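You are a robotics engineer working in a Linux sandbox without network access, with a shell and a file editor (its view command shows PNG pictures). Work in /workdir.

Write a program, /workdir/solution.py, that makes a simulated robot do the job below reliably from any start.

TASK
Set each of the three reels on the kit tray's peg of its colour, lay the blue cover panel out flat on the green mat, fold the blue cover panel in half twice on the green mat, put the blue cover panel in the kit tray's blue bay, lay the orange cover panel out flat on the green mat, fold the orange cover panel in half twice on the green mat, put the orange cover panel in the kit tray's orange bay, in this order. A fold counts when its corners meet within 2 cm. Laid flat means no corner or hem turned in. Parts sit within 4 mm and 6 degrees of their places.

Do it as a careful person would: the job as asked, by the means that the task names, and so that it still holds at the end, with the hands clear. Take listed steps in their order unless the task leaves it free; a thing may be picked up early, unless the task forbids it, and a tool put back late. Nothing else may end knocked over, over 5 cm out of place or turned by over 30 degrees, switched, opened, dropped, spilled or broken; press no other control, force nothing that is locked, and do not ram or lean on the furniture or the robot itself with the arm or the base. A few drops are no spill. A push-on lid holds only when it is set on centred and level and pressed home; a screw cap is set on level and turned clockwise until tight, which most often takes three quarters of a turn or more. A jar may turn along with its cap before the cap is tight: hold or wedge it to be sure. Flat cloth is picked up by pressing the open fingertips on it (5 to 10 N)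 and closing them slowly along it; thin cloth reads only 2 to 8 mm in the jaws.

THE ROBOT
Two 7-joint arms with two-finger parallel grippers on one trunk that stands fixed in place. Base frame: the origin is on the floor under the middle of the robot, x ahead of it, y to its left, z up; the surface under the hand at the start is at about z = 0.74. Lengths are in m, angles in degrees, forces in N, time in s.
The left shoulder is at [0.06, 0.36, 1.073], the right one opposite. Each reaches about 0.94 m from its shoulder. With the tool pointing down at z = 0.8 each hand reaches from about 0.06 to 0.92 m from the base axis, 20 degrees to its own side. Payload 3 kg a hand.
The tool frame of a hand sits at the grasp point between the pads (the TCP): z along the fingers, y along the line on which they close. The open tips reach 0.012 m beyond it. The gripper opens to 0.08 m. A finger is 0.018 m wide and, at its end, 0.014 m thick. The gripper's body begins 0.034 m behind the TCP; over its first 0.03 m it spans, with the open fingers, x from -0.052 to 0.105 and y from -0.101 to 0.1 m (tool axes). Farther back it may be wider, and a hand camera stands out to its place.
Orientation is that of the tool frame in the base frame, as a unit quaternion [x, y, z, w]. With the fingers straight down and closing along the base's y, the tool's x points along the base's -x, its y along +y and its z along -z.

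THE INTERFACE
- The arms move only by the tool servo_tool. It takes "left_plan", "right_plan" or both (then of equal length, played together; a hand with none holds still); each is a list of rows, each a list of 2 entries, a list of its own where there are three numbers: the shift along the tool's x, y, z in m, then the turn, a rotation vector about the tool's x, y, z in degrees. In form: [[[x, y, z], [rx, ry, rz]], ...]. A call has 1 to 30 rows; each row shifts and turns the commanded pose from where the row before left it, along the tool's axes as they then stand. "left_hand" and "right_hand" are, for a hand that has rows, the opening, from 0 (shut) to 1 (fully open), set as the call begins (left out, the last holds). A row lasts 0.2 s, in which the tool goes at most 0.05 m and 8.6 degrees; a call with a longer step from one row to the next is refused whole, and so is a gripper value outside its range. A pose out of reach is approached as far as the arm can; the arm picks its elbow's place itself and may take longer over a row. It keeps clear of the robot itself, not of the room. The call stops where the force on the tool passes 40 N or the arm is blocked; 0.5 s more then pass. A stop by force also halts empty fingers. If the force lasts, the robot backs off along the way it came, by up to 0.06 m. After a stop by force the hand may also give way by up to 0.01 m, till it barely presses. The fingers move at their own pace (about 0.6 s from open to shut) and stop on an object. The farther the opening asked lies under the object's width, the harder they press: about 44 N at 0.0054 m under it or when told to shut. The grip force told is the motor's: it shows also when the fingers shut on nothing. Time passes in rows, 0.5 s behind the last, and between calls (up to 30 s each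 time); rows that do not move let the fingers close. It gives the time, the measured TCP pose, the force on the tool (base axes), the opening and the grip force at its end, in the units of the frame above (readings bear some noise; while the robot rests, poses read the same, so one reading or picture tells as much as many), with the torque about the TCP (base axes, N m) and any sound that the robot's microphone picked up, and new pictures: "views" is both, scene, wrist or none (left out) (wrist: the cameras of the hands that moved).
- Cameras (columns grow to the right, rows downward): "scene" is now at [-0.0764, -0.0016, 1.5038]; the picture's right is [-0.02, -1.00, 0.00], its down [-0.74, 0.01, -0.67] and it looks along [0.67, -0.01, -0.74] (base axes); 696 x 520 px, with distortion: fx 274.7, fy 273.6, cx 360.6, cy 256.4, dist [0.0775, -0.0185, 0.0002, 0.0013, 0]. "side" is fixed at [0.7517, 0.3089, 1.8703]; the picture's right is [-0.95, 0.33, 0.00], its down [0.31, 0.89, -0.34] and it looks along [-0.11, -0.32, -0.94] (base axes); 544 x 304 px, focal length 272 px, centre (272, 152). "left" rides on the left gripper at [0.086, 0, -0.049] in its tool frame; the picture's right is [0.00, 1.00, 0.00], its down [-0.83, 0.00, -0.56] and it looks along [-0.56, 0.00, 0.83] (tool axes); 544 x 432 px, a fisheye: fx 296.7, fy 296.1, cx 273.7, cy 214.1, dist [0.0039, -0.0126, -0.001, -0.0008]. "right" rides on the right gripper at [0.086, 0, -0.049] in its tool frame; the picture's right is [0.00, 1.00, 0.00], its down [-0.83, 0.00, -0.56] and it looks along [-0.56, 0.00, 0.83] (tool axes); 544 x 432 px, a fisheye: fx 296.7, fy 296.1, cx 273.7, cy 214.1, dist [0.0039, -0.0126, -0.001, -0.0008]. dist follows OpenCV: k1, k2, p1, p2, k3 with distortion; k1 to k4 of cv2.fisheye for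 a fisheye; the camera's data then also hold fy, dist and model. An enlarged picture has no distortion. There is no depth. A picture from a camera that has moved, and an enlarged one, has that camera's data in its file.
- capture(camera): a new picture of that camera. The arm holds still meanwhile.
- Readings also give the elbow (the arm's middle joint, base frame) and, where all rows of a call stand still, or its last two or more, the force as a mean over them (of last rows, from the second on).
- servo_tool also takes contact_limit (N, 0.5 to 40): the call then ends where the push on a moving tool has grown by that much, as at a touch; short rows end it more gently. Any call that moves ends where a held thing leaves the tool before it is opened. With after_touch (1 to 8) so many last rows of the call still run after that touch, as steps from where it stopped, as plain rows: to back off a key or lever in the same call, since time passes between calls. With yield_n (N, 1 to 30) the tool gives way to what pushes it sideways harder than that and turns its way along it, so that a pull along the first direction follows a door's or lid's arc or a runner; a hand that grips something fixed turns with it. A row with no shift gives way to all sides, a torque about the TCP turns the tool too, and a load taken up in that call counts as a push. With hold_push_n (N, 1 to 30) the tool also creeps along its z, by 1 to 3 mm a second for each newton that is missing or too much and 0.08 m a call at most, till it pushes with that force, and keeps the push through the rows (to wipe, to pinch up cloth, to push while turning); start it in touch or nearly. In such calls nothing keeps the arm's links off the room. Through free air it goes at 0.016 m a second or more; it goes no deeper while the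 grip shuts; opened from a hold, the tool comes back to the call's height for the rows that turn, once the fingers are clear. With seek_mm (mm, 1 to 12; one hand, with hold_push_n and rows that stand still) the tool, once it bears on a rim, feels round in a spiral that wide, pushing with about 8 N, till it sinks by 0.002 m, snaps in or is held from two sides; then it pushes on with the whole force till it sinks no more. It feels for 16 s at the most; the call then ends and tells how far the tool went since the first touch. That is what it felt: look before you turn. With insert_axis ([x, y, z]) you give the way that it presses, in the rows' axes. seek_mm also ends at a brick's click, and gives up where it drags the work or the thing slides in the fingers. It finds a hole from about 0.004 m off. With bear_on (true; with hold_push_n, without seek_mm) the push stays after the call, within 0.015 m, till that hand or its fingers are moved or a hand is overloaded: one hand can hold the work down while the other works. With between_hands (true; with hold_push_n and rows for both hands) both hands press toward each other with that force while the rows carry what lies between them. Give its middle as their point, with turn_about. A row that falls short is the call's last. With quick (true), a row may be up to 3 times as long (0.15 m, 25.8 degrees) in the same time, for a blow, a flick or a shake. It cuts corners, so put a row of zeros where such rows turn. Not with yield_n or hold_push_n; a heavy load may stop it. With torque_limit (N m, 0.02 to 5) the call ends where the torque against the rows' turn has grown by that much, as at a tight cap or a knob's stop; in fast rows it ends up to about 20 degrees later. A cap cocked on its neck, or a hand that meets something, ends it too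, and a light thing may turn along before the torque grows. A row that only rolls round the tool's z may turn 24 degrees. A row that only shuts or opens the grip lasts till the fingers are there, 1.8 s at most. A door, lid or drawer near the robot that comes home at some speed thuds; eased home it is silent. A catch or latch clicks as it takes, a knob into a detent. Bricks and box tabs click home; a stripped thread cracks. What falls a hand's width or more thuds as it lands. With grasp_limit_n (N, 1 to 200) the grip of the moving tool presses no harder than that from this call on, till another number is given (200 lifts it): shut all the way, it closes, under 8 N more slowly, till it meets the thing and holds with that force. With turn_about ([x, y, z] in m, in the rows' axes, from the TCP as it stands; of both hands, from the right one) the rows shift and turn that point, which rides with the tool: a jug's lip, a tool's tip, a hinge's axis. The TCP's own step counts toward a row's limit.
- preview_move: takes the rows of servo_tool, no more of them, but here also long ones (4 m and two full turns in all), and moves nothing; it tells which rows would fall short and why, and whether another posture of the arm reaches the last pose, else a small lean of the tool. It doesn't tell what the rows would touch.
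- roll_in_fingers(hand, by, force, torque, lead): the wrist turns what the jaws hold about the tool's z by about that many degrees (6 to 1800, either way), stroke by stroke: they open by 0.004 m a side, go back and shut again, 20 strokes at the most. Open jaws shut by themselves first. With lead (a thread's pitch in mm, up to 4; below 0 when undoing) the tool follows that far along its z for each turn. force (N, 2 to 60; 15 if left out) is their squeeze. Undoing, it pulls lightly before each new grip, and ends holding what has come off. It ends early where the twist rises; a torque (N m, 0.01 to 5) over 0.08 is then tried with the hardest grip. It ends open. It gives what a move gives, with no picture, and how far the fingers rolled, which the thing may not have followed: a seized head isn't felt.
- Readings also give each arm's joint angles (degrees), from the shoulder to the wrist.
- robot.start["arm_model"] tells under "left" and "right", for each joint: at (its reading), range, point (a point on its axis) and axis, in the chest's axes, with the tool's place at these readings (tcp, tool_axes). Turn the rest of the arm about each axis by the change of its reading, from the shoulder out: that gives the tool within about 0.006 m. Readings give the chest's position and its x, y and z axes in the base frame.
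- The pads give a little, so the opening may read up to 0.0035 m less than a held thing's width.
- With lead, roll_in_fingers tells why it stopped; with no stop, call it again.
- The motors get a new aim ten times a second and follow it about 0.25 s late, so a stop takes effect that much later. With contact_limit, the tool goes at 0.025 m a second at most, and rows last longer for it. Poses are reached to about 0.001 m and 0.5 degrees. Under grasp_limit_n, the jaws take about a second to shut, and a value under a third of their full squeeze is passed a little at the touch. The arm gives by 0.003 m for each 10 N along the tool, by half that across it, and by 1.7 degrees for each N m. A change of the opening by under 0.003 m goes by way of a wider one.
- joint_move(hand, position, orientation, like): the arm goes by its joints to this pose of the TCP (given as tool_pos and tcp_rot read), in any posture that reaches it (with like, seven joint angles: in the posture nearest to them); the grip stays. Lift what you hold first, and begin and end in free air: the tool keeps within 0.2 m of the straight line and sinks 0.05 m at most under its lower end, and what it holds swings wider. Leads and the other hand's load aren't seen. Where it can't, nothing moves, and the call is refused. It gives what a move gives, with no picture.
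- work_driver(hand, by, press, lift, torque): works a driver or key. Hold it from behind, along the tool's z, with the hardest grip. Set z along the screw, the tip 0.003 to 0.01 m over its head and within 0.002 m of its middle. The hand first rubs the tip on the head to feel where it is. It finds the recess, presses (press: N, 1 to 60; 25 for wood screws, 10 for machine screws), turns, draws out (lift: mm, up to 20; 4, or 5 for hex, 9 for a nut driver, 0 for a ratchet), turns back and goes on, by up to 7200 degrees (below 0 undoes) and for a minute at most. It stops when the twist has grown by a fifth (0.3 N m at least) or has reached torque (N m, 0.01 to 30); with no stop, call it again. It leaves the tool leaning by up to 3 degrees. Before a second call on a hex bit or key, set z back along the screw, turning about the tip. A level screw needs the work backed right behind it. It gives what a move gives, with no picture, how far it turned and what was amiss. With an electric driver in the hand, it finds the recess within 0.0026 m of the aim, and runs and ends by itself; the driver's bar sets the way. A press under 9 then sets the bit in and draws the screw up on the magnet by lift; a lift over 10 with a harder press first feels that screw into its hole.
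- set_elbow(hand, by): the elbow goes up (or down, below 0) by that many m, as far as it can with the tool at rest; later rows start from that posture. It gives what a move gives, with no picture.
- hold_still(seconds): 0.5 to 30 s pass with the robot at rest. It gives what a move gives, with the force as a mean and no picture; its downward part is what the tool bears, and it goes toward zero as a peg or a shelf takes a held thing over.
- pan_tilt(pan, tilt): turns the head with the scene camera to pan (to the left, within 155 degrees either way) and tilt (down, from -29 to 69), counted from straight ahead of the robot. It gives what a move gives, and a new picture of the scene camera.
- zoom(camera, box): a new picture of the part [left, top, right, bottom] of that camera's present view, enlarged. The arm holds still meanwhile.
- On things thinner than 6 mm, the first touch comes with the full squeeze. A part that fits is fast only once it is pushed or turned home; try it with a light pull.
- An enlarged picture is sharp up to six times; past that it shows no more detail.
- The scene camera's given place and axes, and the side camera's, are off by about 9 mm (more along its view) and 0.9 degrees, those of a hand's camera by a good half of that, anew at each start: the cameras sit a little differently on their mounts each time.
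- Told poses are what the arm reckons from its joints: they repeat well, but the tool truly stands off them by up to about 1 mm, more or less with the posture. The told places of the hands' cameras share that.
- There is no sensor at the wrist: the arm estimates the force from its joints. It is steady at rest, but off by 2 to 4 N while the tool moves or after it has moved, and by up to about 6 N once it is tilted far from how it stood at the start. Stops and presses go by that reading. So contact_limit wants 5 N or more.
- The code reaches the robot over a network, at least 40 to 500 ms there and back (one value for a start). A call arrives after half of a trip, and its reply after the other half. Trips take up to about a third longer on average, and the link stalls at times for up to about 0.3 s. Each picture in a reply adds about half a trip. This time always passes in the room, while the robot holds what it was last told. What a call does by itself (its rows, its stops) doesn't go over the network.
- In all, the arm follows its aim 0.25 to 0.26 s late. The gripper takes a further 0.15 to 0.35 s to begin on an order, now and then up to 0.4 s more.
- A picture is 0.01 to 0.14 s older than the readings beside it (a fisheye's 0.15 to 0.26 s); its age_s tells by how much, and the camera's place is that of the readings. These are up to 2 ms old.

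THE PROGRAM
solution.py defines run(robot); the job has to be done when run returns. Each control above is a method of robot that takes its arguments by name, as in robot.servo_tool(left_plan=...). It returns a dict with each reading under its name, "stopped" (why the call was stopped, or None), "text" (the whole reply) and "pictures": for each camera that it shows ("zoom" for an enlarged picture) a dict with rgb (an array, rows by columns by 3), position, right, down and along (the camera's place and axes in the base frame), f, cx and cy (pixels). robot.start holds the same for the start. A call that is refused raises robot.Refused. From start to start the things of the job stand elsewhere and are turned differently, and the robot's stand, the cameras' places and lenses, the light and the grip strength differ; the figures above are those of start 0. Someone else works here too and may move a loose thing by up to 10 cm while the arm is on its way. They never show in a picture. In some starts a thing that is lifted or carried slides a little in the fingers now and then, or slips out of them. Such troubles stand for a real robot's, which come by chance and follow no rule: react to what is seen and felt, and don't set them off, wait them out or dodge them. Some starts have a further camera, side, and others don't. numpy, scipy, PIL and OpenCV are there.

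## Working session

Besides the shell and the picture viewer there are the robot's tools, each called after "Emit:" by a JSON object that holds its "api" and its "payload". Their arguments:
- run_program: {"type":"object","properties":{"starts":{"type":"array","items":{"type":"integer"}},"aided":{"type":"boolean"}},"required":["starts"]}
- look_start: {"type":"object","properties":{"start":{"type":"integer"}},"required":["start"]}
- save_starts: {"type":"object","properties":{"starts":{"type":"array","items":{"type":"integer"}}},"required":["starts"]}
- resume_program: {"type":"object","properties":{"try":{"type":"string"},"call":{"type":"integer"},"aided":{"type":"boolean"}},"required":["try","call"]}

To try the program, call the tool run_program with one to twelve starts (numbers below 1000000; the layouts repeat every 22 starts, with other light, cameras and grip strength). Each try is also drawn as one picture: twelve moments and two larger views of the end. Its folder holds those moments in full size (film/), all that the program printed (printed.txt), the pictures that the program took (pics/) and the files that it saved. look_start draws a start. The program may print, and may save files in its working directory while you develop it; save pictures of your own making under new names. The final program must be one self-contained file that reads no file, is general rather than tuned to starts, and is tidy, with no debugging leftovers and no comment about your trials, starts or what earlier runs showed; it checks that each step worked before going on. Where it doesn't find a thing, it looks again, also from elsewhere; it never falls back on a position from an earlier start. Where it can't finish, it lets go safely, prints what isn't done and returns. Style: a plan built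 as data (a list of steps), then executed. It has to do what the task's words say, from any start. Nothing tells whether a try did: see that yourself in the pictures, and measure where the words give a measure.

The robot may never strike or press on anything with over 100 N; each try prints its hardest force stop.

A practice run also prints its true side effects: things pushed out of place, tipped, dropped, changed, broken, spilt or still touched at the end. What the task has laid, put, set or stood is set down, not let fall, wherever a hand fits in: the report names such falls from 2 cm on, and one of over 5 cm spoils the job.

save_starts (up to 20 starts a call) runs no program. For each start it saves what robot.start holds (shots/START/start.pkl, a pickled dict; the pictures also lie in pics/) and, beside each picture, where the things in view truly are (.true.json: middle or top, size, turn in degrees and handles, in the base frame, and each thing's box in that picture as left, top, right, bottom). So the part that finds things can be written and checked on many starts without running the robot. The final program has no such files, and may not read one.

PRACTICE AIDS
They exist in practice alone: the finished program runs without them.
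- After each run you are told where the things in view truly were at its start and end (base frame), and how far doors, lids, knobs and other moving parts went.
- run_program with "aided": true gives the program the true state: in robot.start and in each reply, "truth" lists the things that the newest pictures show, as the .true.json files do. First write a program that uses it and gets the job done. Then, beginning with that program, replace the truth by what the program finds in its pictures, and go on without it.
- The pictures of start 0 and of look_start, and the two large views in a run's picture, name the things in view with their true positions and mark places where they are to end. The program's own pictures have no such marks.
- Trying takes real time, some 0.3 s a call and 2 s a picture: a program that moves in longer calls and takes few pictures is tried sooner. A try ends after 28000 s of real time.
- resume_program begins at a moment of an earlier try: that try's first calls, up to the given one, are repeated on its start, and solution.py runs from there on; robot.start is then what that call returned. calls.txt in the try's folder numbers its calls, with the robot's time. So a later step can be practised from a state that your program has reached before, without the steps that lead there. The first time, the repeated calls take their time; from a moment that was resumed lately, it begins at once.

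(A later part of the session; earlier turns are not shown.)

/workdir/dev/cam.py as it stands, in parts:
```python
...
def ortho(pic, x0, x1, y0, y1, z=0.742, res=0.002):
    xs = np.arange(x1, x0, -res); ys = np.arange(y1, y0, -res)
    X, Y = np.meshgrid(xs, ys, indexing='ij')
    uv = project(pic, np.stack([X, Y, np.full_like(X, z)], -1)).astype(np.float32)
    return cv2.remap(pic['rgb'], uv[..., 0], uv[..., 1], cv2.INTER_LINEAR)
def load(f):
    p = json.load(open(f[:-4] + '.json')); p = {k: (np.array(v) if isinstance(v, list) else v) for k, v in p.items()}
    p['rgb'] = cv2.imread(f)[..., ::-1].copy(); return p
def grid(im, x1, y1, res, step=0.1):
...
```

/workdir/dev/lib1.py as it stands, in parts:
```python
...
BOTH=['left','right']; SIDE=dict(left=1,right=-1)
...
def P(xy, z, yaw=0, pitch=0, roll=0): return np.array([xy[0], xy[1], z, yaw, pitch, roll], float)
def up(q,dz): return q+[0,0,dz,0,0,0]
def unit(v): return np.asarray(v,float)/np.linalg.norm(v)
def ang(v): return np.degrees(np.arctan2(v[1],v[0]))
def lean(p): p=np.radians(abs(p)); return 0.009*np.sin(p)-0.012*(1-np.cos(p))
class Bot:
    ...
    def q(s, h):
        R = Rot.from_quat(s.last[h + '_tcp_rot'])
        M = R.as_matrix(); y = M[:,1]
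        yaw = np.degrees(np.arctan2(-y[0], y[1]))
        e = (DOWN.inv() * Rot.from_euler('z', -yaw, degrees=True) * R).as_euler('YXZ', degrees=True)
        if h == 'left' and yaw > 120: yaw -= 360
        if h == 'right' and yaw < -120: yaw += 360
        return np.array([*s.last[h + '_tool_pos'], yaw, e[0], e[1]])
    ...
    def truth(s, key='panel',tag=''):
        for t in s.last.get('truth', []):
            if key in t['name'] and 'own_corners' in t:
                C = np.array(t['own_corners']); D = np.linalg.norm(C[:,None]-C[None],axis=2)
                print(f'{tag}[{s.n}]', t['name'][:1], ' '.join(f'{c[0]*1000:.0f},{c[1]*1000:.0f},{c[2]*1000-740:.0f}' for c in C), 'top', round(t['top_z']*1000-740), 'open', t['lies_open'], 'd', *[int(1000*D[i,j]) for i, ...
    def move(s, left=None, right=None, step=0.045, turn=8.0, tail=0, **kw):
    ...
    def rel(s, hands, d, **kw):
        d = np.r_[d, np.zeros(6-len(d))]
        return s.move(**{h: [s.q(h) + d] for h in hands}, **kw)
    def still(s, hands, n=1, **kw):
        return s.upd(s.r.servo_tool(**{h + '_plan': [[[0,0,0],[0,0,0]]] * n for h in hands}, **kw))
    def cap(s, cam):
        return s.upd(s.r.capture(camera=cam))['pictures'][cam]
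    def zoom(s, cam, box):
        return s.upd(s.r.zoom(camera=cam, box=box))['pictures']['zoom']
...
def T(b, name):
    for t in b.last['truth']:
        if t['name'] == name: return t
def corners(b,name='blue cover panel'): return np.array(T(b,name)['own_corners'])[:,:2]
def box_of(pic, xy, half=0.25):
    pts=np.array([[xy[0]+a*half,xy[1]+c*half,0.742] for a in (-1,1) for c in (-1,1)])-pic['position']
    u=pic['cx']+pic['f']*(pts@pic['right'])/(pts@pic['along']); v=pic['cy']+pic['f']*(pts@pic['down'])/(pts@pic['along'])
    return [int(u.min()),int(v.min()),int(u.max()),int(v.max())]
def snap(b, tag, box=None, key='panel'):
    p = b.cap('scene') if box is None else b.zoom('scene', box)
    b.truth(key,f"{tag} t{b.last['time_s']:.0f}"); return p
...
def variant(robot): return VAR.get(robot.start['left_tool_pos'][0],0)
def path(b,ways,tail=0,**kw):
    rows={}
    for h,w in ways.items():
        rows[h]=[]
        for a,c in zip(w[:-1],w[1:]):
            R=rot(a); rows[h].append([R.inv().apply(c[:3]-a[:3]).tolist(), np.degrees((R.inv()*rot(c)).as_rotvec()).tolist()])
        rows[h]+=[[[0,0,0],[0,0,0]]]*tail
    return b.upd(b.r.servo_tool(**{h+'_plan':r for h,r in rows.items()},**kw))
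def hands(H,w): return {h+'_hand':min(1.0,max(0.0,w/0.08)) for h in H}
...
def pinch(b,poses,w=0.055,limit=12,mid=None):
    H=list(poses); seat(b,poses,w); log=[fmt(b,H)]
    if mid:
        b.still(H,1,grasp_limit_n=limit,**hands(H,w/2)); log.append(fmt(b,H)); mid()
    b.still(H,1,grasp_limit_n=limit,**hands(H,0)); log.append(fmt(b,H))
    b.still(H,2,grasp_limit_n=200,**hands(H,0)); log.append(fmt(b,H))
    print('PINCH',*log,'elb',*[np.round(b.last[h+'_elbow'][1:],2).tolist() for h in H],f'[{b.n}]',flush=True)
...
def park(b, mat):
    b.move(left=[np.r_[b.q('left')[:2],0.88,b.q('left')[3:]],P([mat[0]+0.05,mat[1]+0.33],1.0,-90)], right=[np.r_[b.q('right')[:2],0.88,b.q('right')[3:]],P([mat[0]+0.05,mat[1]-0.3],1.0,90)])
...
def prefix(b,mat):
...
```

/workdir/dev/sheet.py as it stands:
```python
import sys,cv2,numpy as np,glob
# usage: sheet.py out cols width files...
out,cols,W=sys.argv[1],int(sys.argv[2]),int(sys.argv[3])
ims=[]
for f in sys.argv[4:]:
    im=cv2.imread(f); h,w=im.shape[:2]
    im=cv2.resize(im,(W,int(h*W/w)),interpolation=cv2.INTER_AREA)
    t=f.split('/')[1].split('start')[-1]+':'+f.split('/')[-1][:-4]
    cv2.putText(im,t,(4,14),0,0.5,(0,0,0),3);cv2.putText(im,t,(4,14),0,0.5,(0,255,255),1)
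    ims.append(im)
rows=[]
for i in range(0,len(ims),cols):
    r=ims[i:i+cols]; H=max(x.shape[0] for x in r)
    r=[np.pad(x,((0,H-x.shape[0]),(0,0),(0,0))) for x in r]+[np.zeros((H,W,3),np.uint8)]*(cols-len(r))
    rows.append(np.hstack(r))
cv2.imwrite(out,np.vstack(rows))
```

View /workdir/dev/s.png

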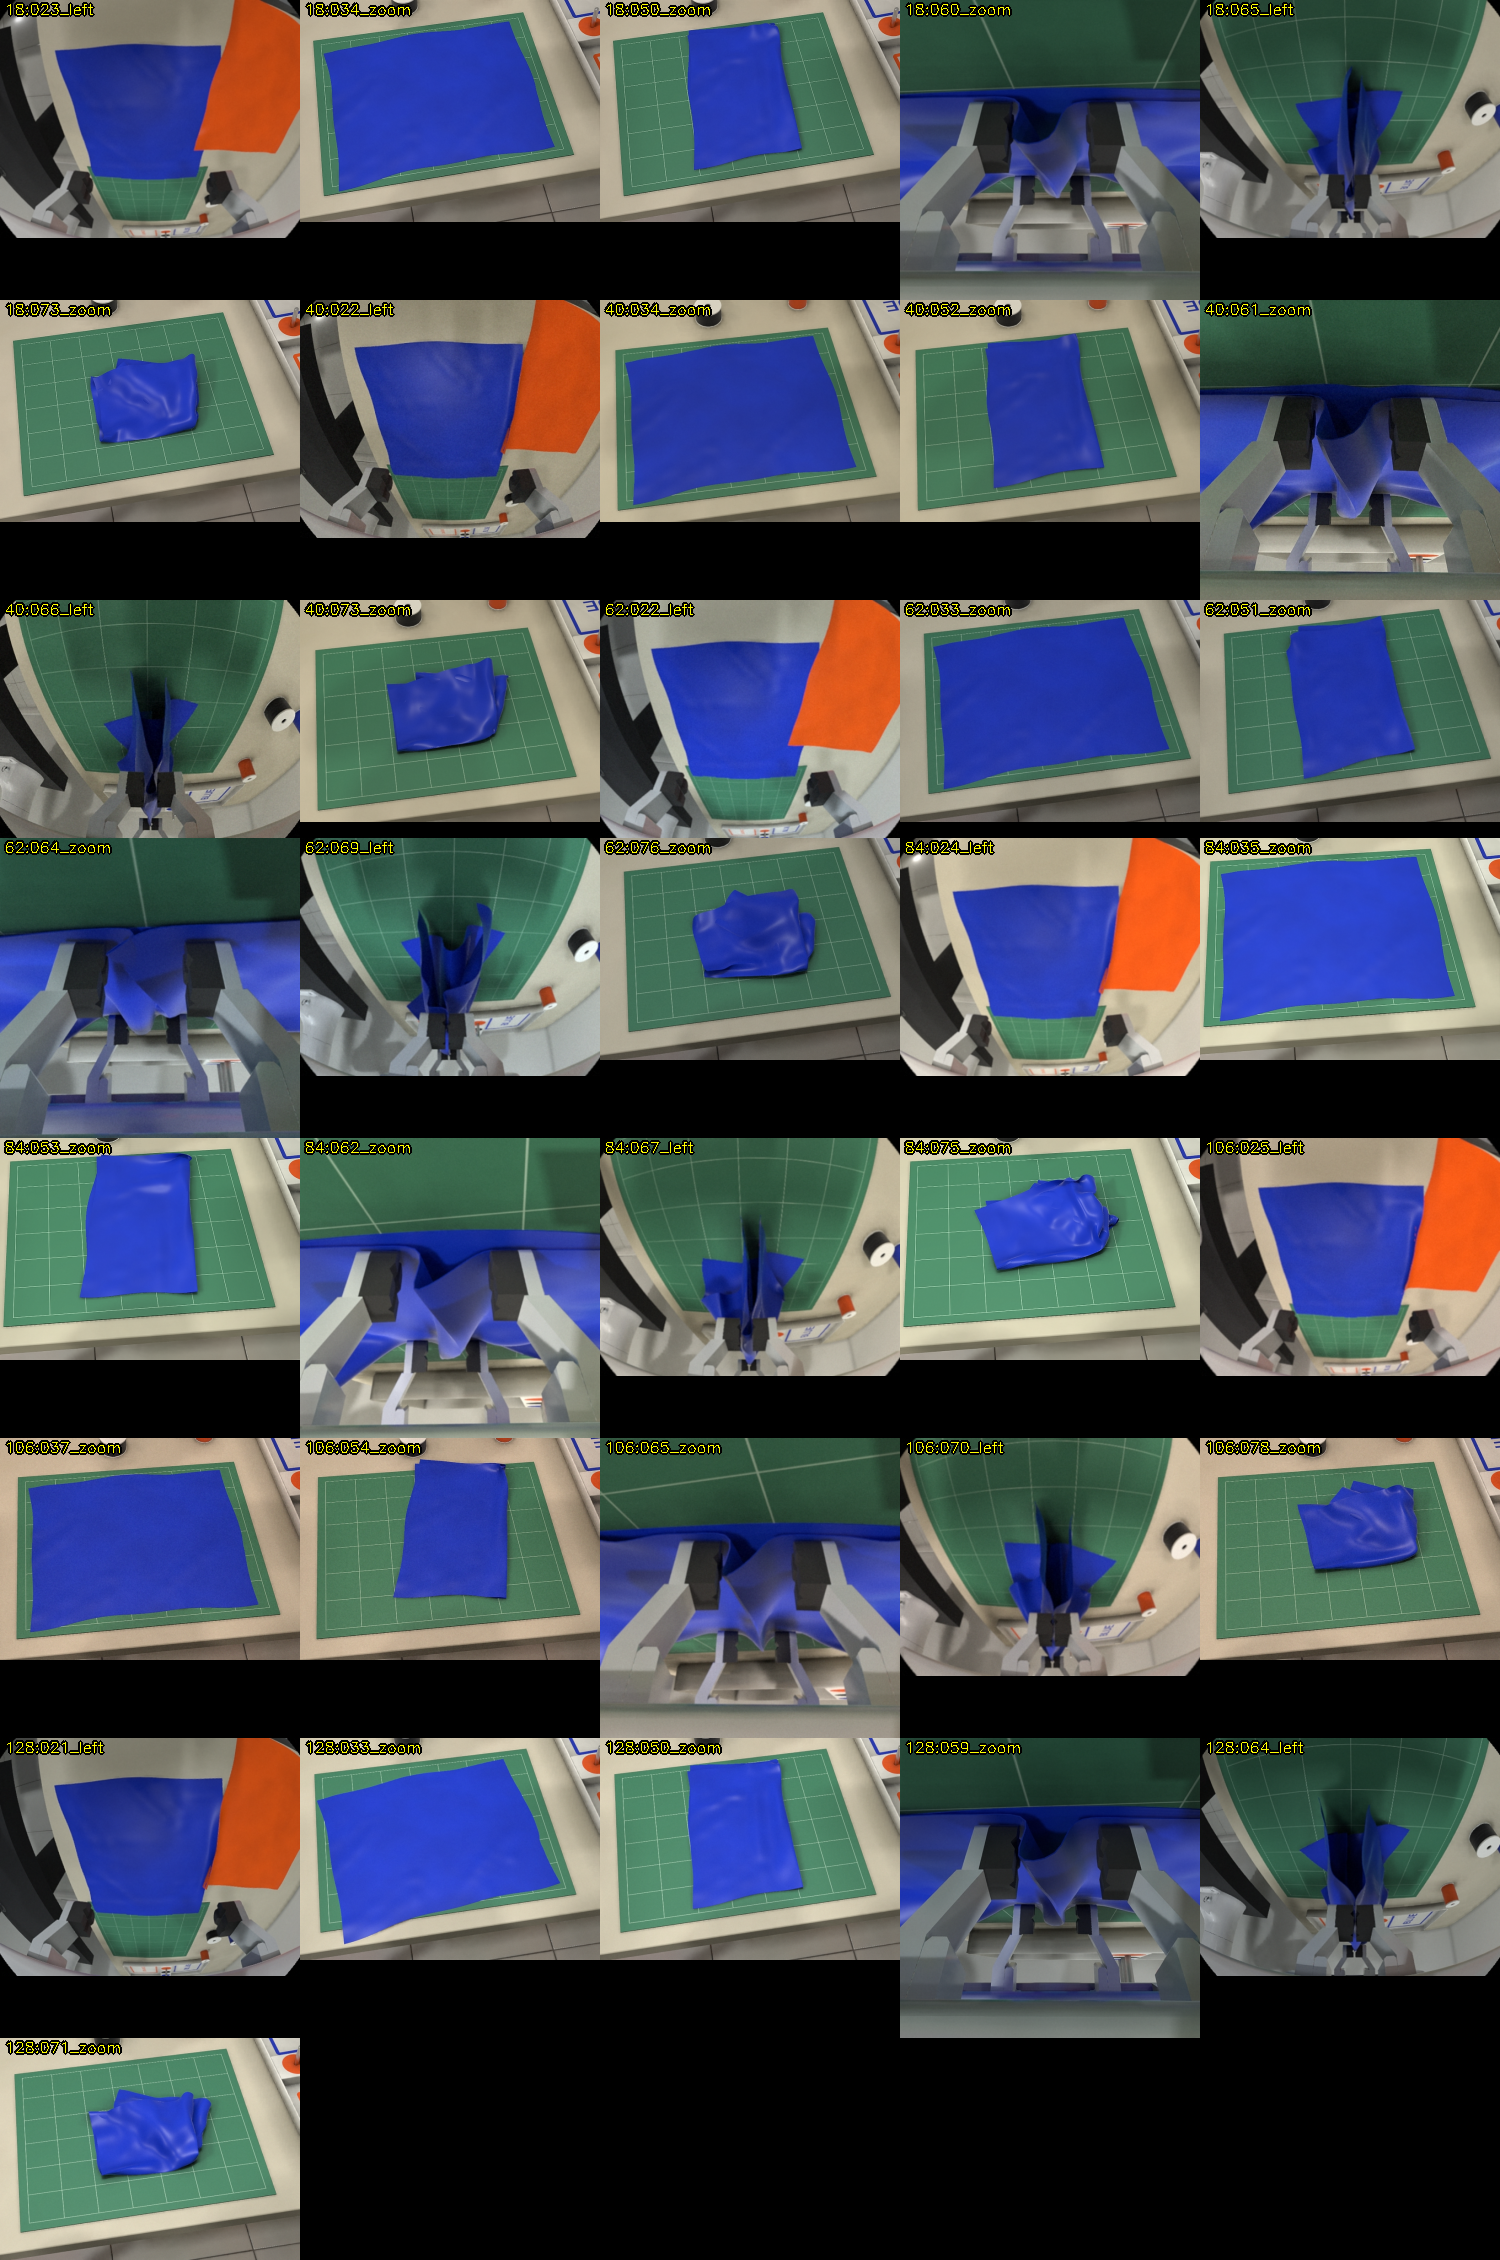

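```bash
cd /workdir; cat > dev/t1.py <<'E'
import sys; sys.path.insert(0,'dev')
from cam import *
from scipy.spatial.transform import Rotation as Rot
outs=[]
for f in ['runs/031_start18/pics/060_zoom.png','runs/031_start84/pics/062_zoom.png','runs/031_start106/pics/065_zoom.png']:
    p=load(f); print({k:v for k,v in p.items() if k!='rgb'})
    im=cv2.resize(p['rgb'],None,fx=1.0,fy=1.0)
    outs.append(im)
cv2.imwrite('dev/s.png',np.hstack(outs)[...,::-1]); print(outs[0].shape)
E
python3 dev/t1.py
```

```text
{'position': array([0.5094, 0.0781, 0.7824]), 'right': array([ 0.997 , -0.0778,  0.0033]), 'down': array([-0.0532, -0.6497,  0.7582]), 'along': array([-0.0569, -0.7562, -0.6519]), 'f': 493.3, 'cx': 276.2, 'cy': 6.2, 'age_s': 0.19}
{'position': array([0.524 , 0.0615, 0.7909]), 'right': array([ 0.9889, -0.1486, -0.0045]), 'down': array([-0.1038, -0.7114,  0.695 ]), 'along': array([-0.1064, -0.6868, -0.719 ]), 'f': 493.3, 'cx': 276.2, 'cy': 6.2, 'age_s': 0.197}
{'position': array([0.5507, 0.0442, 0.7901]), 'right': array([ 0.9772, -0.2122,  0.0022]), 'down': array([-0.1536, -0.7001,  0.6973]), 'along': array([-0.1465, -0.6818, -0.7167]), 'f': 493.3, 'cx': 276.2, 'cy': 6.2, 'age_s': 0.224}
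(544, 544, 3)
```

View /workdir/dev/s.png

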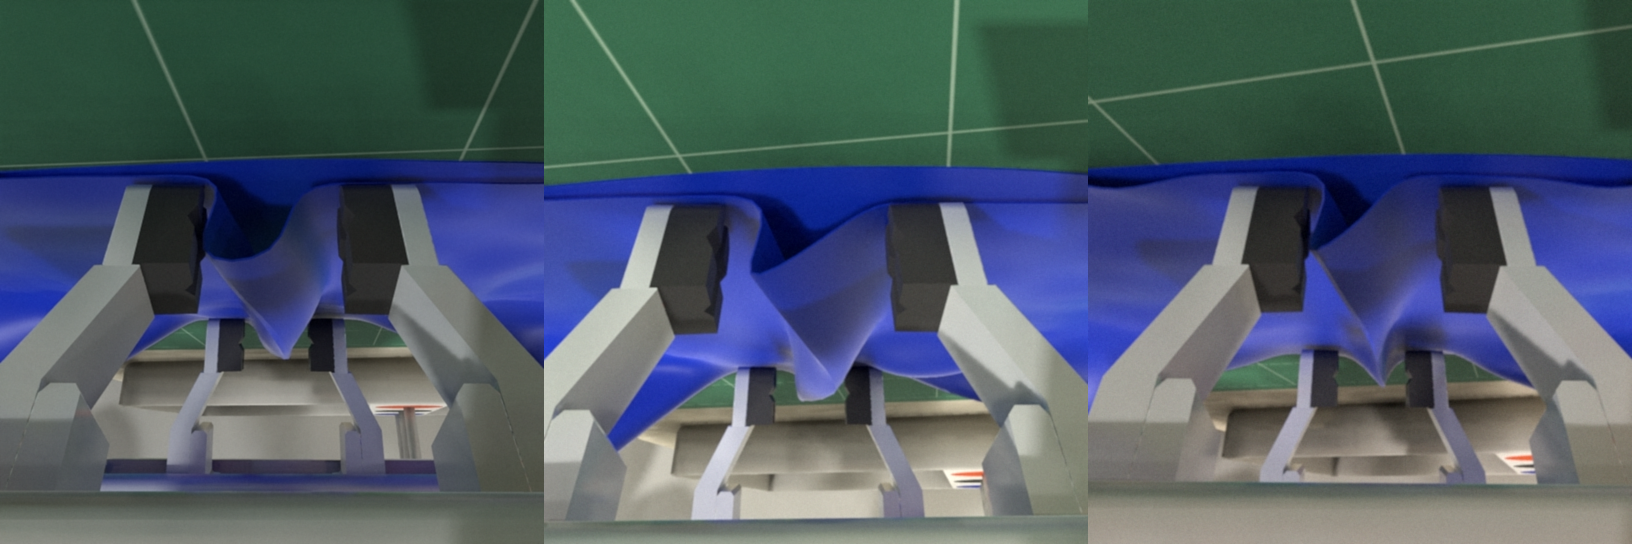

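```bash
cd /workdir; cat > dev/t1.py <<'E'
import sys; sys.path.insert(0,'dev')
from cam import *
outs=[]
for f in ['runs/031_start18/pics/034_zoom.png','runs/031_start18/pics/050_zoom.png','runs/031_start84/pics/053_zoom.png','runs/031_start62/pics/051_zoom.png']:
    p=load(f)
    im=ortho(p,0.31,0.69,-0.29,0.12,0.743,0.0007)
    outs.append(grid(im,0.69,0.12,0.0007,0.05))
cv2.imwrite('dev/s.png',np.vstack([np.hstack(outs[:2]),np.hstack(outs[2:])])[...,::-1]); print(outs[0].shape)
E
python3 dev/t1.py
```

```text
(543, 586, 3)
```

View /workdir/dev/s.png

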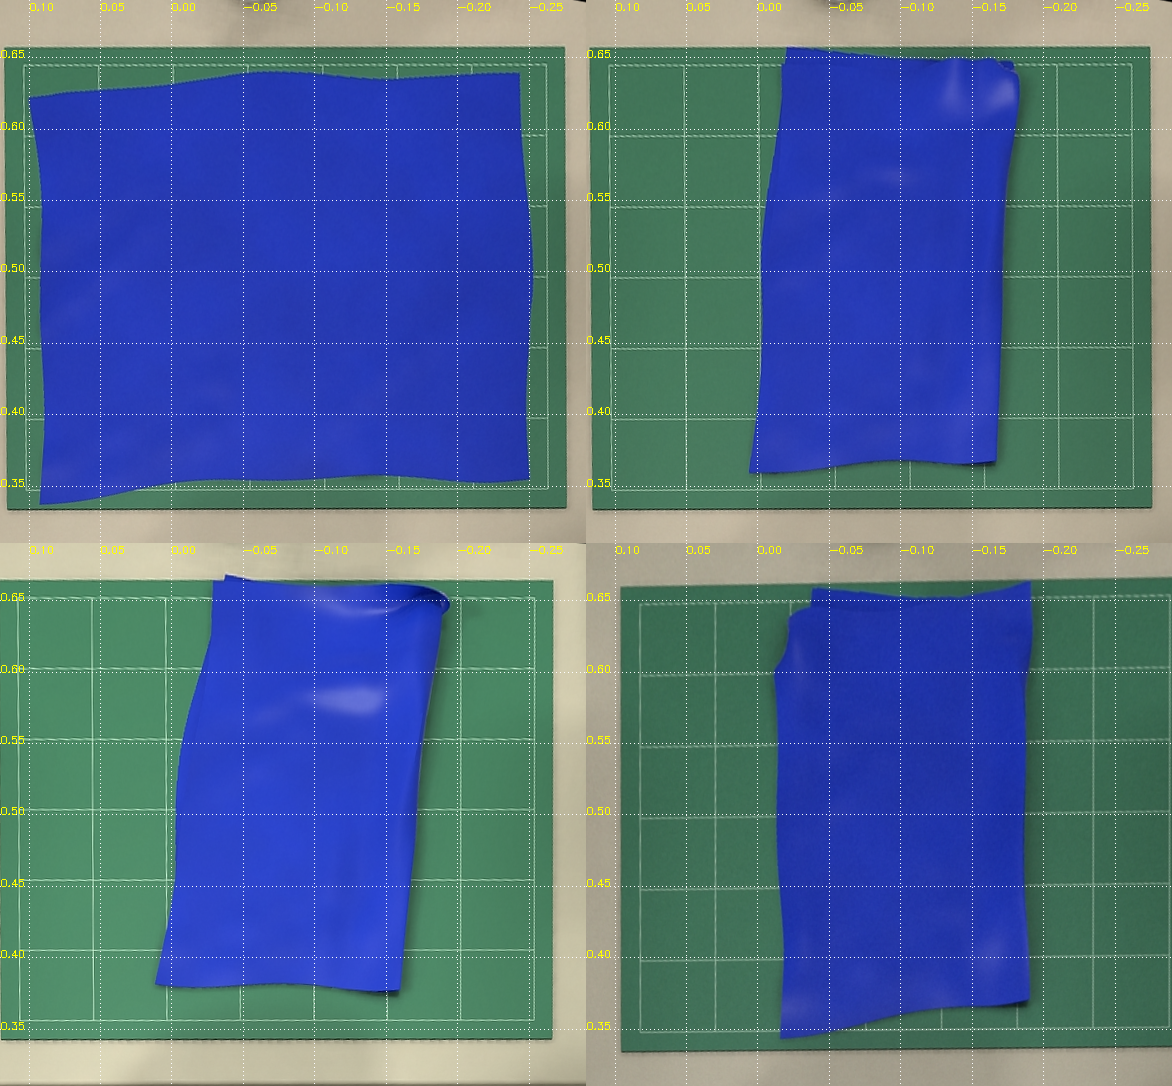

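```bash
cd /workdir; cat > dev/e8.py <<'E'
def fold1(b,mat,sg,PT=8,shift=0.0,tilt=0.0,rel=0,name='blue cover panel'):
    """sg: side (+1 left) on which the open edge ends; left near, right far"""
    C=corners(b,name); C=C[np.argsort(C[:,0])]; N=C[:2].mean(0); F=C[2:].mean(0); e=unit(F-N); a=ang(e)+tilt; n=np.array([-e[1],e[0]])
    t=np.radians(tilt)*0.125
    R=F-0.006*e+(sg*shift+t)*n; L=N+0.024*e+(sg*shift-t)*n; d=np.linalg.norm(L-R)/2; z=0.7553+lean(PT)
    b.move(left=[P(L+[-0.03,0.1],0.87,a,-PT)],right=[P(R+[0.03,-0.1],0.87,a+180,-PT)])
    pinch(b,dict(left=P(L,z,a,-PT),right=P(R,z,a+180,-PT)))
    way=[(0,0.80),(0,0.915),(-0.10,0.92),(-0.06,0.885),(0.06,0.775),(0.07,0.765)]
    b.move(left=[P(mat+[-d+0.008,-sg*y],z,0,-PT) for y,z in way],right=[P(mat+[d+0.008,-sg*y],z,180,-PT) for y,z in way],step=0.025)
    b.cap('left'); b.truth(name,'held')
    letgo(b,[0,-sg],rel)
    park(b,mat)
def letgo(b,u,rel):
    u=np.array([*u,0,0,0,0])
    if rel==0:
        b.move(**{h:[up(b.q(h)+0.03*u,0.005),up(b.q(h)+0.045*u,0.02)] for h in BOTH},step=0.008,**hands(BOTH,0.06))
    else:
        b.still(BOTH,1,**hands(BOTH,0.06))
    b.rel(BOTH,[0,0,0.05],step=0.02)
def fold2(b,mat,sg,PS=15,line=0.003,bulge=0.0075,name='blue cover panel',w=0.055,rel=0):
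    C=np.array(T(b,name)['own_corners']); C=C[np.argsort(C[:,0])]
    A=C[:2,:2].mean(0); B=C[2:,:2].mean(0); M=(A+B)/2; u=unit(B-A); n=np.array([-u[1],u[0]])*sg; a=ang(u)
    K=corners(b,name); bot=K[[1,2]]
    out=((bot-M)@n).mean(); print('bottom sticks out',round(2*out,4))
    off=0.009*np.cos(np.radians(PS))-0.012*np.sin(np.radians(PS))
    S=M+n*(out+bulge-line-off); Q=M-n*0.150; hs,hq=('left','right') if sg>0 else ('right','left')
    yaw=dict(left=-90,right=90); pit={hs:-PS,hq:-8}; pos={hs:S,hq:Q}
    b.move(**{h:[P(pos[h]+[0,0.04*SIDE[h]],0.87,a+yaw[h],pit[h])] for h in BOTH})
    pinch(b,{hs:P(S,0.7553+lean(PS),a+yaw[hs],-PS),hq:P(Q,0.756+lean(8),a+yaw[hq],-8)},w=w,mid=lambda:b.zoom(hs,[150,240,394,432]))
    c=(S+Q)/2; d=np.linalg.norm(S-Q)/2
    way=[(0,0.80),(0,0.885),(-0.08,0.89),(-0.05,0.86),(0.04,0.78),(0.05,0.77)]
    mv=lambda way: b.move(**{h:[P(c+[-x,d*SIDE[h]],z,yaw[h],pit[h]) for x,z in way] for h in BOTH},step=0.025)
    mv(way[:2]); b.cap(hs); b.truth(name,'lifted')
    mv(way[2:])
    letgo(b,[-1,0],rel)
    park(b,mat)
def run(robot):
    V=variant(robot); print('variant',V)
    b = Bot(robot); mat=np.array(T(b,'green mat')['top'][:2]); BOX=box_of(robot.start['pictures']['scene'],mat,0.2)
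    prefix(b,mat)
    snap(b,'laid',None,'blue cover')
    fold1(b,mat,1,shift=[0.004,0.004,0.004,0.004,0.003,0.003][V],tilt=[0,0,0.8,0.8,0.8,0.8][V],rel=V%2)
    snap(b,'fold1',BOX,'blue cover')
    fold2(b,mat,1,PS=[15,15,20,10,15,20][V],line=[0.002,0.004,0.004,0.002,0.003,0.002][V],rel=V%2)
    snap(b,'fold2',BOX,'blue cover')
E
cat dev/lib1.py dev/e8.py > solution.py
```

```text
(no output)
```

Emit:
{"api": "run_program", "payload": {"starts": [18,40,62,84,106,128], "aided": true}}

```text
start 18: the program ran to its end; ended at 106 s after 57 calls; force stops 0; side effects: none; picture: runs/032_start18/film.png
truly, at the start (base frame, m): kit tray middle [0.573, -0.461, 0.775], turned 93.0 degrees; orange thread reel middle [0.721, -0.237, 0.765], turned -95.0 degrees; blue thread reel middle [0.789, -0.08, 0.765], turned 156.0 degrees; elastic reel middle [0.707, -0.064, 0.757], turned -94.0 degrees; blue cover panel middle [0.401, 0.231, 0.738], its own corners [[0.272, 0.398, 0.693], [0.281, 0.058, 0.713], [0.547, 0.068, 0.742], [0.524, 0.409, 0.741]], 98% lying open; green mat top [0.49, -0.085, 0.742], turned -90.0 degrees; kit tray's blue bay top [0.688, -0.454, 0.744], turned 93.0 degrees; orange cover panel middle [0.664, 0.266, 0.741], its own corners [[0.789, 0.074, 0.74], [0.827, 0.413, 0.74], [0.548, 0.452, 0.741], [0.51, 0.113, 0.743]], 100% lying open; kit tray's orange bay top [0.458, -0.467, 0.744], turned 93.0 degrees
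truly, at the end (base frame, m): kit tray middle [0.573, -0.461, 0.775], turned 93.0 degrees; orange thread reel middle [0.721, -0.237, 0.765], turned -95.0 degrees; blue thread reel middle [0.789, -0.08, 0.765], turned 156.0 degrees; elastic reel middle [0.707, -0.064, 0.757], turned -94.0 degrees; blue cover panel middle [0.483, -0.092, 0.75], its own corners [[0.538, -0.027, 0.743], [0.531, -0.032, 0.742], [0.555, -0.001, 0.742], [0.546, -0.003, 0.745]], 27% lying open; green mat top [0.49, -0.085, 0.742], turned -90.0 degrees; kit tray's blue bay top [0.688, -0.454, 0.744], turned 93.0 degrees; orange cover panel middle [0.752, 0.327, 0.74], its own corners [[0.873, 0.132, 0.74], [0.917, 0.471, 0.74], [0.639, 0.515, 0.741], [0.596, 0.176, 0.742]], 100% lying open; kit tray's orange bay top [0.458, -0.467, 0.744], turned 93.0 degrees
truly, parts that move: top grey cabinet drawer slides from 0 (shut) to 315 (open) mm: 0 at the start, 0 to 0 on the way, 0 at the end; second grey cabinet drawer slides from 0 (shut) to 315 (open) mm: 0 at the start, 0 to 0 on the way, 0 at the end
variant 0
laid t49[27] b 337,89,2 349,-252,2 631,-250,2 617,92,4 top 4 open 1.0 d 341 282 342 280 448 436
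PINCH 55.1:8:7.0/55.1:7:6.4 1.9:8:6.9/2.2:7:6.2 1.9:8:6.9/1.9:7:6.2 elb [0.07, 1.17] [-0.29, 1.23] [34]
held[36] b 354,5,2 363,-4,2 645,-17,2 635,-18,6 top 22 open 0.49 d 12 282 10 281 291 272
fold1 t77[40] b 353,2,3 363,-5,2 644,-16,2 634,-18,6 top 25 open 0.5 d 12 281 10 281 291 271
bottom sticks out -0.0019
PINCH 55.4:7:7.1/55.4:8:6.9 27.3:6:7.0/27.3:8:6.9 2.4:9:7.5/12.2:9:7.0 2.4:8:7.5/3.0:8:6.9 elb [0.17, 1.28] [-0.49, 1.24] [50]
lifted[52] b 473,-29,11 472,-28,2 510,-10,4 514,-13,18 top 148 open 0.13 d 9 42 14 44 42 47
fold2 t106[57] b 538,-27,3 531,-32,2 555,-1,2 546,-3,5 top 32 open 0.27 d 8 39 9 25 31 32

start 40: the program ran to its end; ended at 105 s after 57 calls; force stops 1, the hardest at 40 N; side effects: none; picture: runs/032_start40/film.png
truly, at the start (base frame, m): kit tray middle [0.573, -0.461, 0.775], turned 93.0 degrees; orange thread reel middle [0.721, -0.237, 0.765], turned -95.0 degrees; blue thread reel middle [0.789, -0.08, 0.765], turned 156.0 degrees; elastic reel middle [0.707, -0.064, 0.757], turned -94.0 degrees; blue cover panel middle [0.401, 0.231, 0.738], its own corners [[0.272, 0.398, 0.693], [0.281, 0.058, 0.713], [0.547, 0.068, 0.742], [0.524, 0.409, 0.741]], 98% lying open; green mat top [0.49, -0.085, 0.742], turned -90.0 degrees; kit tray's blue bay top [0.688, -0.454, 0.744], turned 93.0 degrees; orange cover panel middle [0.664, 0.266, 0.741], its own corners [[0.789, 0.074, 0.74], [0.827, 0.413, 0.74], [0.548, 0.452, 0.741], [0.51, 0.113, 0.743]], 100% lying open; kit tray's orange bay top [0.458, -0.467, 0.744], turned 93.0 degrees
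truly, at the end (base frame, m): kit tray middle [0.573, -0.461, 0.775], turned 93.0 degrees; orange thread reel middle [0.721, -0.237, 0.765], turned -95.0 degrees; blue thread reel middle [0.789, -0.08, 0.765], turned 156.0 degrees; elastic reel middle [0.707, -0.064, 0.757], turned -94.0 degrees; blue cover panel middle [0.492, -0.093, 0.747], its own corners [[0.555, -0.013, 0.742], [0.561, -0.021, 0.742], [0.565, -0.01, 0.743], [0.568, -0.025, 0.745]], 26% lying open; green mat top [0.49, -0.085, 0.742], turned -90.0 degrees; kit tray's blue bay top [0.688, -0.454, 0.744], turned 93.0 degrees; orange cover panel middle [0.753, 0.326, 0.74], its own corners [[0.876, 0.132, 0.74], [0.917, 0.472, 0.74], [0.637, 0.512, 0.741], [0.599, 0.173, 0.742]], 100% lying open; kit tray's orange bay top [0.458, -0.467, 0.744], turned 93.0 degrees
truly, parts that move: top grey cabinet drawer slides from 0 (shut) to 315 (open) mm: 0 at the start, 0 to 0 on the way, 0 at the end; second grey cabinet drawer slides from 0 (shut) to 315 (open) mm: 0 at the start, 0 to 0 on the way, 0 at the end
variant 1
laid t47[27] b 323,84,2 350,-256,2 631,-242,2 603,99,3 top 5 open 1.0 d 341 281 342 280 448 435
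PINCH 55.0:6:6.3/54.9:6:6.3 1.9:2:6.4/1.9:8:6.2 1.8:1:6.6/1.9:3:6.3! elb [0.25, 1.26] [-0.27, 1.24] [34]
held[36] b 352,1,3 363,-6,2 645,-17,2 634,-16,5 top 24 open 0.49 d 13 282 11 282 293 271
fold1 t76[40] b 352,0,3 363,-6,2 644,-16,2 633,-15,5 top 27 open 0.51 d 12 281 11 281 292 270
bottom sticks out -0.003
PINCH 54.8:8:7.1/55.0:7:6.7 28.1:7:7.2/27.4:8:6.6 2.2:8:7.2/3.6:7:6.8 1.9:7:7.2/2.4:6:6.9 elb [0.41, 1.17] [-0.49, 1.24] [50]
lifted[52] b 479,-14,5 478,-24,2 531,-17,17 535,-35,17 top 149 open 0.12 d 10 55 18 61 53 59
fold2 t105[57] b 555,-13,2 561,-21,2 565,-10,3 568,-25,5 top 32 open 0.26 d 10 11 15 17 10 8

start 62: the program ran to its end; ended at 102 s after 57 calls; force stops 0; side effects: none; picture: runs/032_start62/film.png
truly, at the start (base frame, m): kit tray middle [0.573, -0.461, 0.775], turned 93.0 degrees; orange thread reel middle [0.721, -0.237, 0.765], turned -95.0 degrees; blue thread reel middle [0.789, -0.08, 0.765], turned 156.0 degrees; elastic reel middle [0.707, -0.064, 0.757], turned -94.0 degrees; blue cover panel middle [0.401, 0.231, 0.738], its own corners [[0.272, 0.398, 0.693], [0.281, 0.058, 0.713], [0.547, 0.068, 0.742], [0.524, 0.409, 0.741]], 98% lying open; green mat top [0.49, -0.085, 0.742], turned -90.0 degrees; kit tray's blue bay top [0.688, -0.454, 0.744], turned 93.0 degrees; orange cover panel middle [0.664, 0.266, 0.741], its own corners [[0.789, 0.074, 0.74], [0.827, 0.413, 0.74], [0.548, 0.452, 0.741], [0.51, 0.113, 0.743]], 100% lying open; kit tray's orange bay top [0.458, -0.467, 0.744], turned 93.0 degrees
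truly, at the end (base frame, m): kit tray middle [0.573, -0.461, 0.775], turned 93.0 degrees; orange thread reel middle [0.721, -0.237, 0.765], turned -95.0 degrees; blue thread reel middle [0.789, -0.08, 0.765], turned 156.0 degrees; elastic reel middle [0.707, -0.064, 0.757], turned -94.0 degrees; blue cover panel middle [0.485, -0.119, 0.755], its own corners [[0.537, -0.018, 0.743], [0.468, -0.121, 0.742], [0.555, -0.055, 0.743], [0.557, -0.032, 0.743]], 28% lying open; green mat top [0.49, -0.085, 0.742], turned -90.0 degrees; kit tray's blue bay top [0.688, -0.454, 0.744], turned 93.0 degrees; orange cover panel middle [0.753, 0.326, 0.74], its own corners [[0.878, 0.133, 0.74], [0.916, 0.473, 0.74], [0.636, 0.511, 0.741], [0.601, 0.171, 0.742]], 100% lying open; kit tray's orange bay top [0.458, -0.467, 0.744], turned 93.0 degrees
truly, parts that move: top grey cabinet drawer slides from 0 (shut) to 315 (open) mm: 0 at the start, 0 to 0 on the way, 0 at the end; second grey cabinet drawer slides from 0 (shut) to 315 (open) mm: 0 at the start, 0 to 0 on the way, 0 at the end
variant 2
laid t46[27] b 307,77,0 351,-261,2 629,-234,2 586,105,3 top 5 open 1.0 d 340 279 341 280 447 434
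PINCH 55.1:9:6.8/55.1:6:6.0 1.9:6:6.8/2.3:8:6.1 1.9:6:6.8/1.9:7:6.1 elb [0.07, 1.17] [-0.29, 1.24] [34]
held[36] b 352,4,2 359,-7,2 641,-15,2 633,-17,6 top 22 open 0.49 d 13 282 9 281 289 274
fold1 t74[40] b 347,-7,3 357,-14,2 638,-16,2 629,-14,6 top 20 open 0.51 d 12 281 10 282 291 272
bottom sticks out -0.0043
PINCH 55.1:7:7.8/55.1:7:6.8 27.7:6:7.7/27.7:9:6.7 1.9:6:7.8/3.4:7:7.1 1.5:5:7.8/2.7:14:6.9 elb [0.1, 1.25] [-0.49, 1.24] [50]
lifted[52] b 477,-17,5 411,-91,2 553,-50,2 516,-30,13 top 147 open 0.2 d 99 147 43 41 82 121
fold2 t102[57] b 537,-18,3 468,-121,2 555,-55,3 557,-32,3 top 46 open 0.28 d 123 109 23 24 41 125

start 84: the program ran to its end; ended at 106 s after 55 calls; force stops 0; side effects: none; picture: runs/032_start84/film.png
truly, at the start (base frame, m): kit tray middle [0.573, -0.461, 0.775], turned 93.0 degrees; orange thread reel middle [0.721, -0.237, 0.765], turned -95.0 degrees; blue thread reel middle [0.789, -0.08, 0.765], turned 156.0 degrees; elastic reel middle [0.707, -0.064, 0.757], turned -94.0 degrees; blue cover panel middle [0.401, 0.231, 0.738], its own corners [[0.272, 0.398, 0.693], [0.281, 0.058, 0.713], [0.547, 0.068, 0.742], [0.524, 0.409, 0.741]], 98% lying open; green mat top [0.49, -0.085, 0.742], turned -90.0 degrees; kit tray's blue bay top [0.688, -0.454, 0.744], turned 93.0 degrees; orange cover panel middle [0.664, 0.266, 0.741], its own corners [[0.789, 0.074, 0.74], [0.827, 0.413, 0.74], [0.548, 0.452, 0.741], [0.51, 0.113, 0.743]], 100% lying open; kit tray's orange bay top [0.458, -0.467, 0.744], turned 93.0 degrees
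truly, at the end (base frame, m): kit tray middle [0.573, -0.461, 0.775], turned 93.0 degrees; orange thread reel middle [0.721, -0.237, 0.765], turned -95.0 degrees; blue thread reel middle [0.789, -0.08, 0.765], turned 156.0 degrees; elastic reel middle [0.707, -0.064, 0.757], turned -94.0 degrees; blue cover panel middle [0.486, -0.088, 0.753], its own corners [[0.543, -0.024, 0.747], [0.544, -0.027, 0.749], [0.567, 0.003, 0.751], [0.555, -0.01, 0.756]], 26% lying open; green mat top [0.49, -0.085, 0.742], turned -90.0 degrees; kit tray's blue bay top [0.688, -0.454, 0.744], turned 93.0 degrees; orange cover panel middle [0.754, 0.325, 0.74], its own corners [[0.878, 0.132, 0.74], [0.916, 0.472, 0.74], [0.637, 0.51, 0.741], [0.601, 0.172, 0.742]], 100% lying open; kit tray's orange bay top [0.458, -0.467, 0.744], turned 93.0 degrees
truly, parts that move: top grey cabinet drawer slides from 0 (shut) to 315 (open) mm: 0 at the start, 0 to 0 on the way, 0 at the end; second grey cabinet drawer slides from 0 (shut) to 315 (open) mm: 0 at the start, 0 to 0 on the way, 0 at the end
variant 3
laid t48[26] b 336,90,2 351,-252,2 632,-247,2 616,94,3 top 4 open 1.0 d 342 281 341 280 448 435
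PINCH 54.9:7:6.6/55.2:9:7.1 2.1:7:6.4/2.1:8:7.2 1.8:6:6.4/2.1:8:7.2 elb [0.07, 1.17] [-0.28, 1.24] [33]
held[35] b 353,4,3 363,-4,2 645,-16,2 634,-20,6 top 21 open 0.5 d 12 282 12 282 292 271
fold1 t77[39] b 350,3,2 363,-4,2 644,-15,2 631,-13,5 top 24 open 0.51 d 14 281 13 281 294 268
bottom sticks out -0.0039
PINCH 55.2:7:6.9/55.5:8:7.0 27.9:4:7.0/27.6:6:6.9 6.3:6:7.0/9.3:5:7.2 2.1:6:7.0/2.4:10:8.1 elb [0.19, 1.28] [-0.49, 1.24] [48]
lifted[50] b 449,-13,15 449,-10,12 528,-8,9 525,-22,22 top 148 open 0.2 d 4 79 19 76 79 77
fold2 t105[55] b 543,-24,7 544,-27,9 567,3,11 555,-10,16 top 38 open 0.26 d 3 37 18 20 36 21

start 106: the program ran to its end; ended at 124 s after 55 calls; force stops 0; side effects: none; picture: runs/032_start106/film.png
truly, at the start (base frame, m): kit tray middle [0.573, -0.461, 0.775], turned 93.0 degrees; orange thread reel middle [0.721, -0.237, 0.765], turned -95.0 degrees; blue thread reel middle [0.789, -0.08, 0.765], turned 156.0 degrees; elastic reel middle [0.707, -0.064, 0.757], turned -94.0 degrees; blue cover panel middle [0.401, 0.231, 0.738], its own corners [[0.272, 0.398, 0.693], [0.281, 0.058, 0.713], [0.547, 0.068, 0.742], [0.524, 0.409, 0.741]], 98% lying open; green mat top [0.49, -0.085, 0.742], turned -90.0 degrees; kit tray's blue bay top [0.688, -0.454, 0.744], turned 93.0 degrees; orange cover panel middle [0.664, 0.266, 0.741], its own corners [[0.789, 0.074, 0.74], [0.827, 0.413, 0.74], [0.548, 0.452, 0.741], [0.51, 0.113, 0.743]], 100% lying open; kit tray's orange bay top [0.458, -0.467, 0.744], turned 93.0 degrees
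truly, at the end (base frame, m): kit tray middle [0.573, -0.461, 0.775], turned 93.0 degrees; orange thread reel middle [0.721, -0.237, 0.765], turned -95.0 degrees; blue thread reel middle [0.789, -0.08, 0.765], turned 156.0 degrees; elastic reel middle [0.707, -0.064, 0.757], turned -94.0 degrees; blue cover panel middle [0.492, -0.092, 0.749], its own corners [[0.55, -0.014, 0.742], [0.561, -0.017, 0.742], [0.563, -0.004, 0.742], [0.554, -0.014, 0.744]], 27% lying open; green mat top [0.49, -0.085, 0.742], turned -90.0 degrees; kit tray's blue bay top [0.688, -0.454, 0.744], turned 93.0 degrees; orange cover panel middle [0.754, 0.326, 0.74], its own corners [[0.877, 0.132, 0.74], [0.917, 0.472, 0.74], [0.638, 0.512, 0.741], [0.599, 0.174, 0.74]], 100% lying open; kit tray's orange bay top [0.458, -0.467, 0.744], turned 93.0 degrees
truly, parts that move: top grey cabinet drawer slides from 0 (shut) to 315 (open) mm: 0 at the start, 0 to 0 on the way, 0 at the end; second grey cabinet drawer slides from 0 (shut) to 315 (open) mm: 0 at the start, 0 to 0 on the way, 0 at the end
variant 4
laid t56[27] b 340,91,2 349,-251,2 631,-251,2 621,91,4 top 4 open 1.0 d 342 282 342 281 449 436
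PINCH 55.0:6:6.6/55.0:6:6.6 2.0:6:6.8/2.2:5:6.6 1.7:5:6.8/2.0:5:6.6 elb [0.07, 1.17] [-0.29, 1.23] [33]
held[35] b 355,4,3 363,-5,2 645,-18,2 636,-19,3 top 23 open 0.48 d 12 282 9 281 290 273
fold1 t87[39] b 358,-1,4 366,-9,3 648,-20,2 640,-22,3 top 25 open 0.51 d 11 282 8 282 290 274
bottom sticks out -0.0025
PINCH 55.3:7:7.2/54.6:8:7.0 27.4:5:7.3/27.6:7:6.9 2.3:6:7.6/7.3:7:7.2 2.3:6:7.6/7.3:7:7.2 elb [0.17, 1.27] [-0.49, 1.24] [48]
lifted[50] b 478,-15,10 481,-14,4 505,-13,2 518,-19,21 top 150 open 0.11 d 6 24 23 41 28 41
fold2 t123[55] b 550,-14,2 561,-17,2 563,-4,2 554,-14,4 top 29 open 0.27 d 11 13 13 4 16 7

start 128: the program ran to its end; ended at 104 s after 56 calls; force stops 0; side effects: none; picture: runs/032_start128/film.png
truly, at the start (base frame, m): kit tray middle [0.573, -0.461, 0.775], turned 93.0 degrees; orange thread reel middle [0.721, -0.237, 0.765], turned -95.0 degrees; blue thread reel middle [0.789, -0.08, 0.765], turned 156.0 degrees; elastic reel middle [0.707, -0.064, 0.757], turned -94.0 degrees; blue cover panel middle [0.401, 0.231, 0.738], its own corners [[0.272, 0.398, 0.693], [0.281, 0.058, 0.713], [0.547, 0.068, 0.742], [0.524, 0.409, 0.741]], 98% lying open; green mat top [0.49, -0.085, 0.742], turned -90.0 degrees; kit tray's blue bay top [0.688, -0.454, 0.744], turned 93.0 degrees; orange cover panel middle [0.664, 0.266, 0.741], its own corners [[0.789, 0.074, 0.74], [0.827, 0.413, 0.74], [0.548, 0.452, 0.741], [0.51, 0.113, 0.743]], 100% lying open; kit tray's orange bay top [0.458, -0.467, 0.744], turned 93.0 degrees
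truly, at the end (base frame, m): kit tray middle [0.573, -0.461, 0.775], turned 93.0 degrees; orange thread reel middle [0.721, -0.237, 0.765], turned -95.0 degrees; blue thread reel middle [0.789, -0.08, 0.765], turned 156.0 degrees; elastic reel middle [0.707, -0.064, 0.757], turned -94.0 degrees; blue cover panel middle [0.486, -0.1, 0.751], its own corners [[0.505, -0.052, 0.742], [0.556, -0.029, 0.742], [0.563, -0.001, 0.742], [0.553, -0.023, 0.745]], 30% lying open; green mat top [0.49, -0.085, 0.742], turned -90.0 degrees; kit tray's blue bay top [0.688, -0.454, 0.744], turned 93.0 degrees; orange cover panel middle [0.754, 0.325, 0.74], its own corners [[0.877, 0.132, 0.74], [0.917, 0.471, 0.74], [0.638, 0.511, 0.741], [0.599, 0.173, 0.74]], 100% lying open; kit tray's orange bay top [0.458, -0.467, 0.744], turned 93.0 degrees
truly, parts that move: top grey cabinet drawer slides from 0 (shut) to 315 (open) mm: 0 at the start, 0 to 0 on the way, 0 at the end; second grey cabinet drawer slides from 0 (shut) to 315 (open) mm: 0 at the start, 0 to 0 on the way, 0 at the end
variant 5
laid t47[26] b 339,89,2 350,-252,2 631,-252,2 620,90,4 top 4 open 1.0 d 341 281 342 281 448 435
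PINCH 55.1:9:6.7/55.1:8:6.5 2.1:9:6.7/2.1:7:6.5 2.1:8:6.7/2.1:7:6.5 elb [0.07, 1.17] [-0.28, 1.24] [33]
held[35] b 344,-11,2 359,-13,2 641,-13,2 626,-16,5 top 26 open 0.48 d 15 282 15 282 297 267
fold1 t74[39] b 344,-12,3 359,-14,2 641,-13,2 627,-15,5 top 27 open 0.51 d 15 282 14 283 297 268
bottom sticks out 0.0001
PINCH 55.4:6:7.8/55.1:8:6.8 29.9:7:7.8/30.7:6:6.9 1.8:6:7.9/9.9:6:7.7 1.8:5:7.9/7.8:8:7.7 elb [0.16, 1.28] [-0.49, 1.24] [49]
lifted[51] b 472,-33,32 463,-21,7 501,-6,3 540,-40,22 top 159 open 0.16 d 29 41 55 69 49 80
fold2 t104[56] b 505,-52,2 556,-29,2 563,-1,2 553,-23,5 top 40 open 0.3 d 55 28 24 56 77 7
```

```bash
cd /workdir; python3 dev/sheet.py dev/s.png 5 300 $(for s in 18 40 62 84 106 128; do ls -v runs/032_start$s/pics/*.png | tail -5; done)
```

```text
(no output)
```

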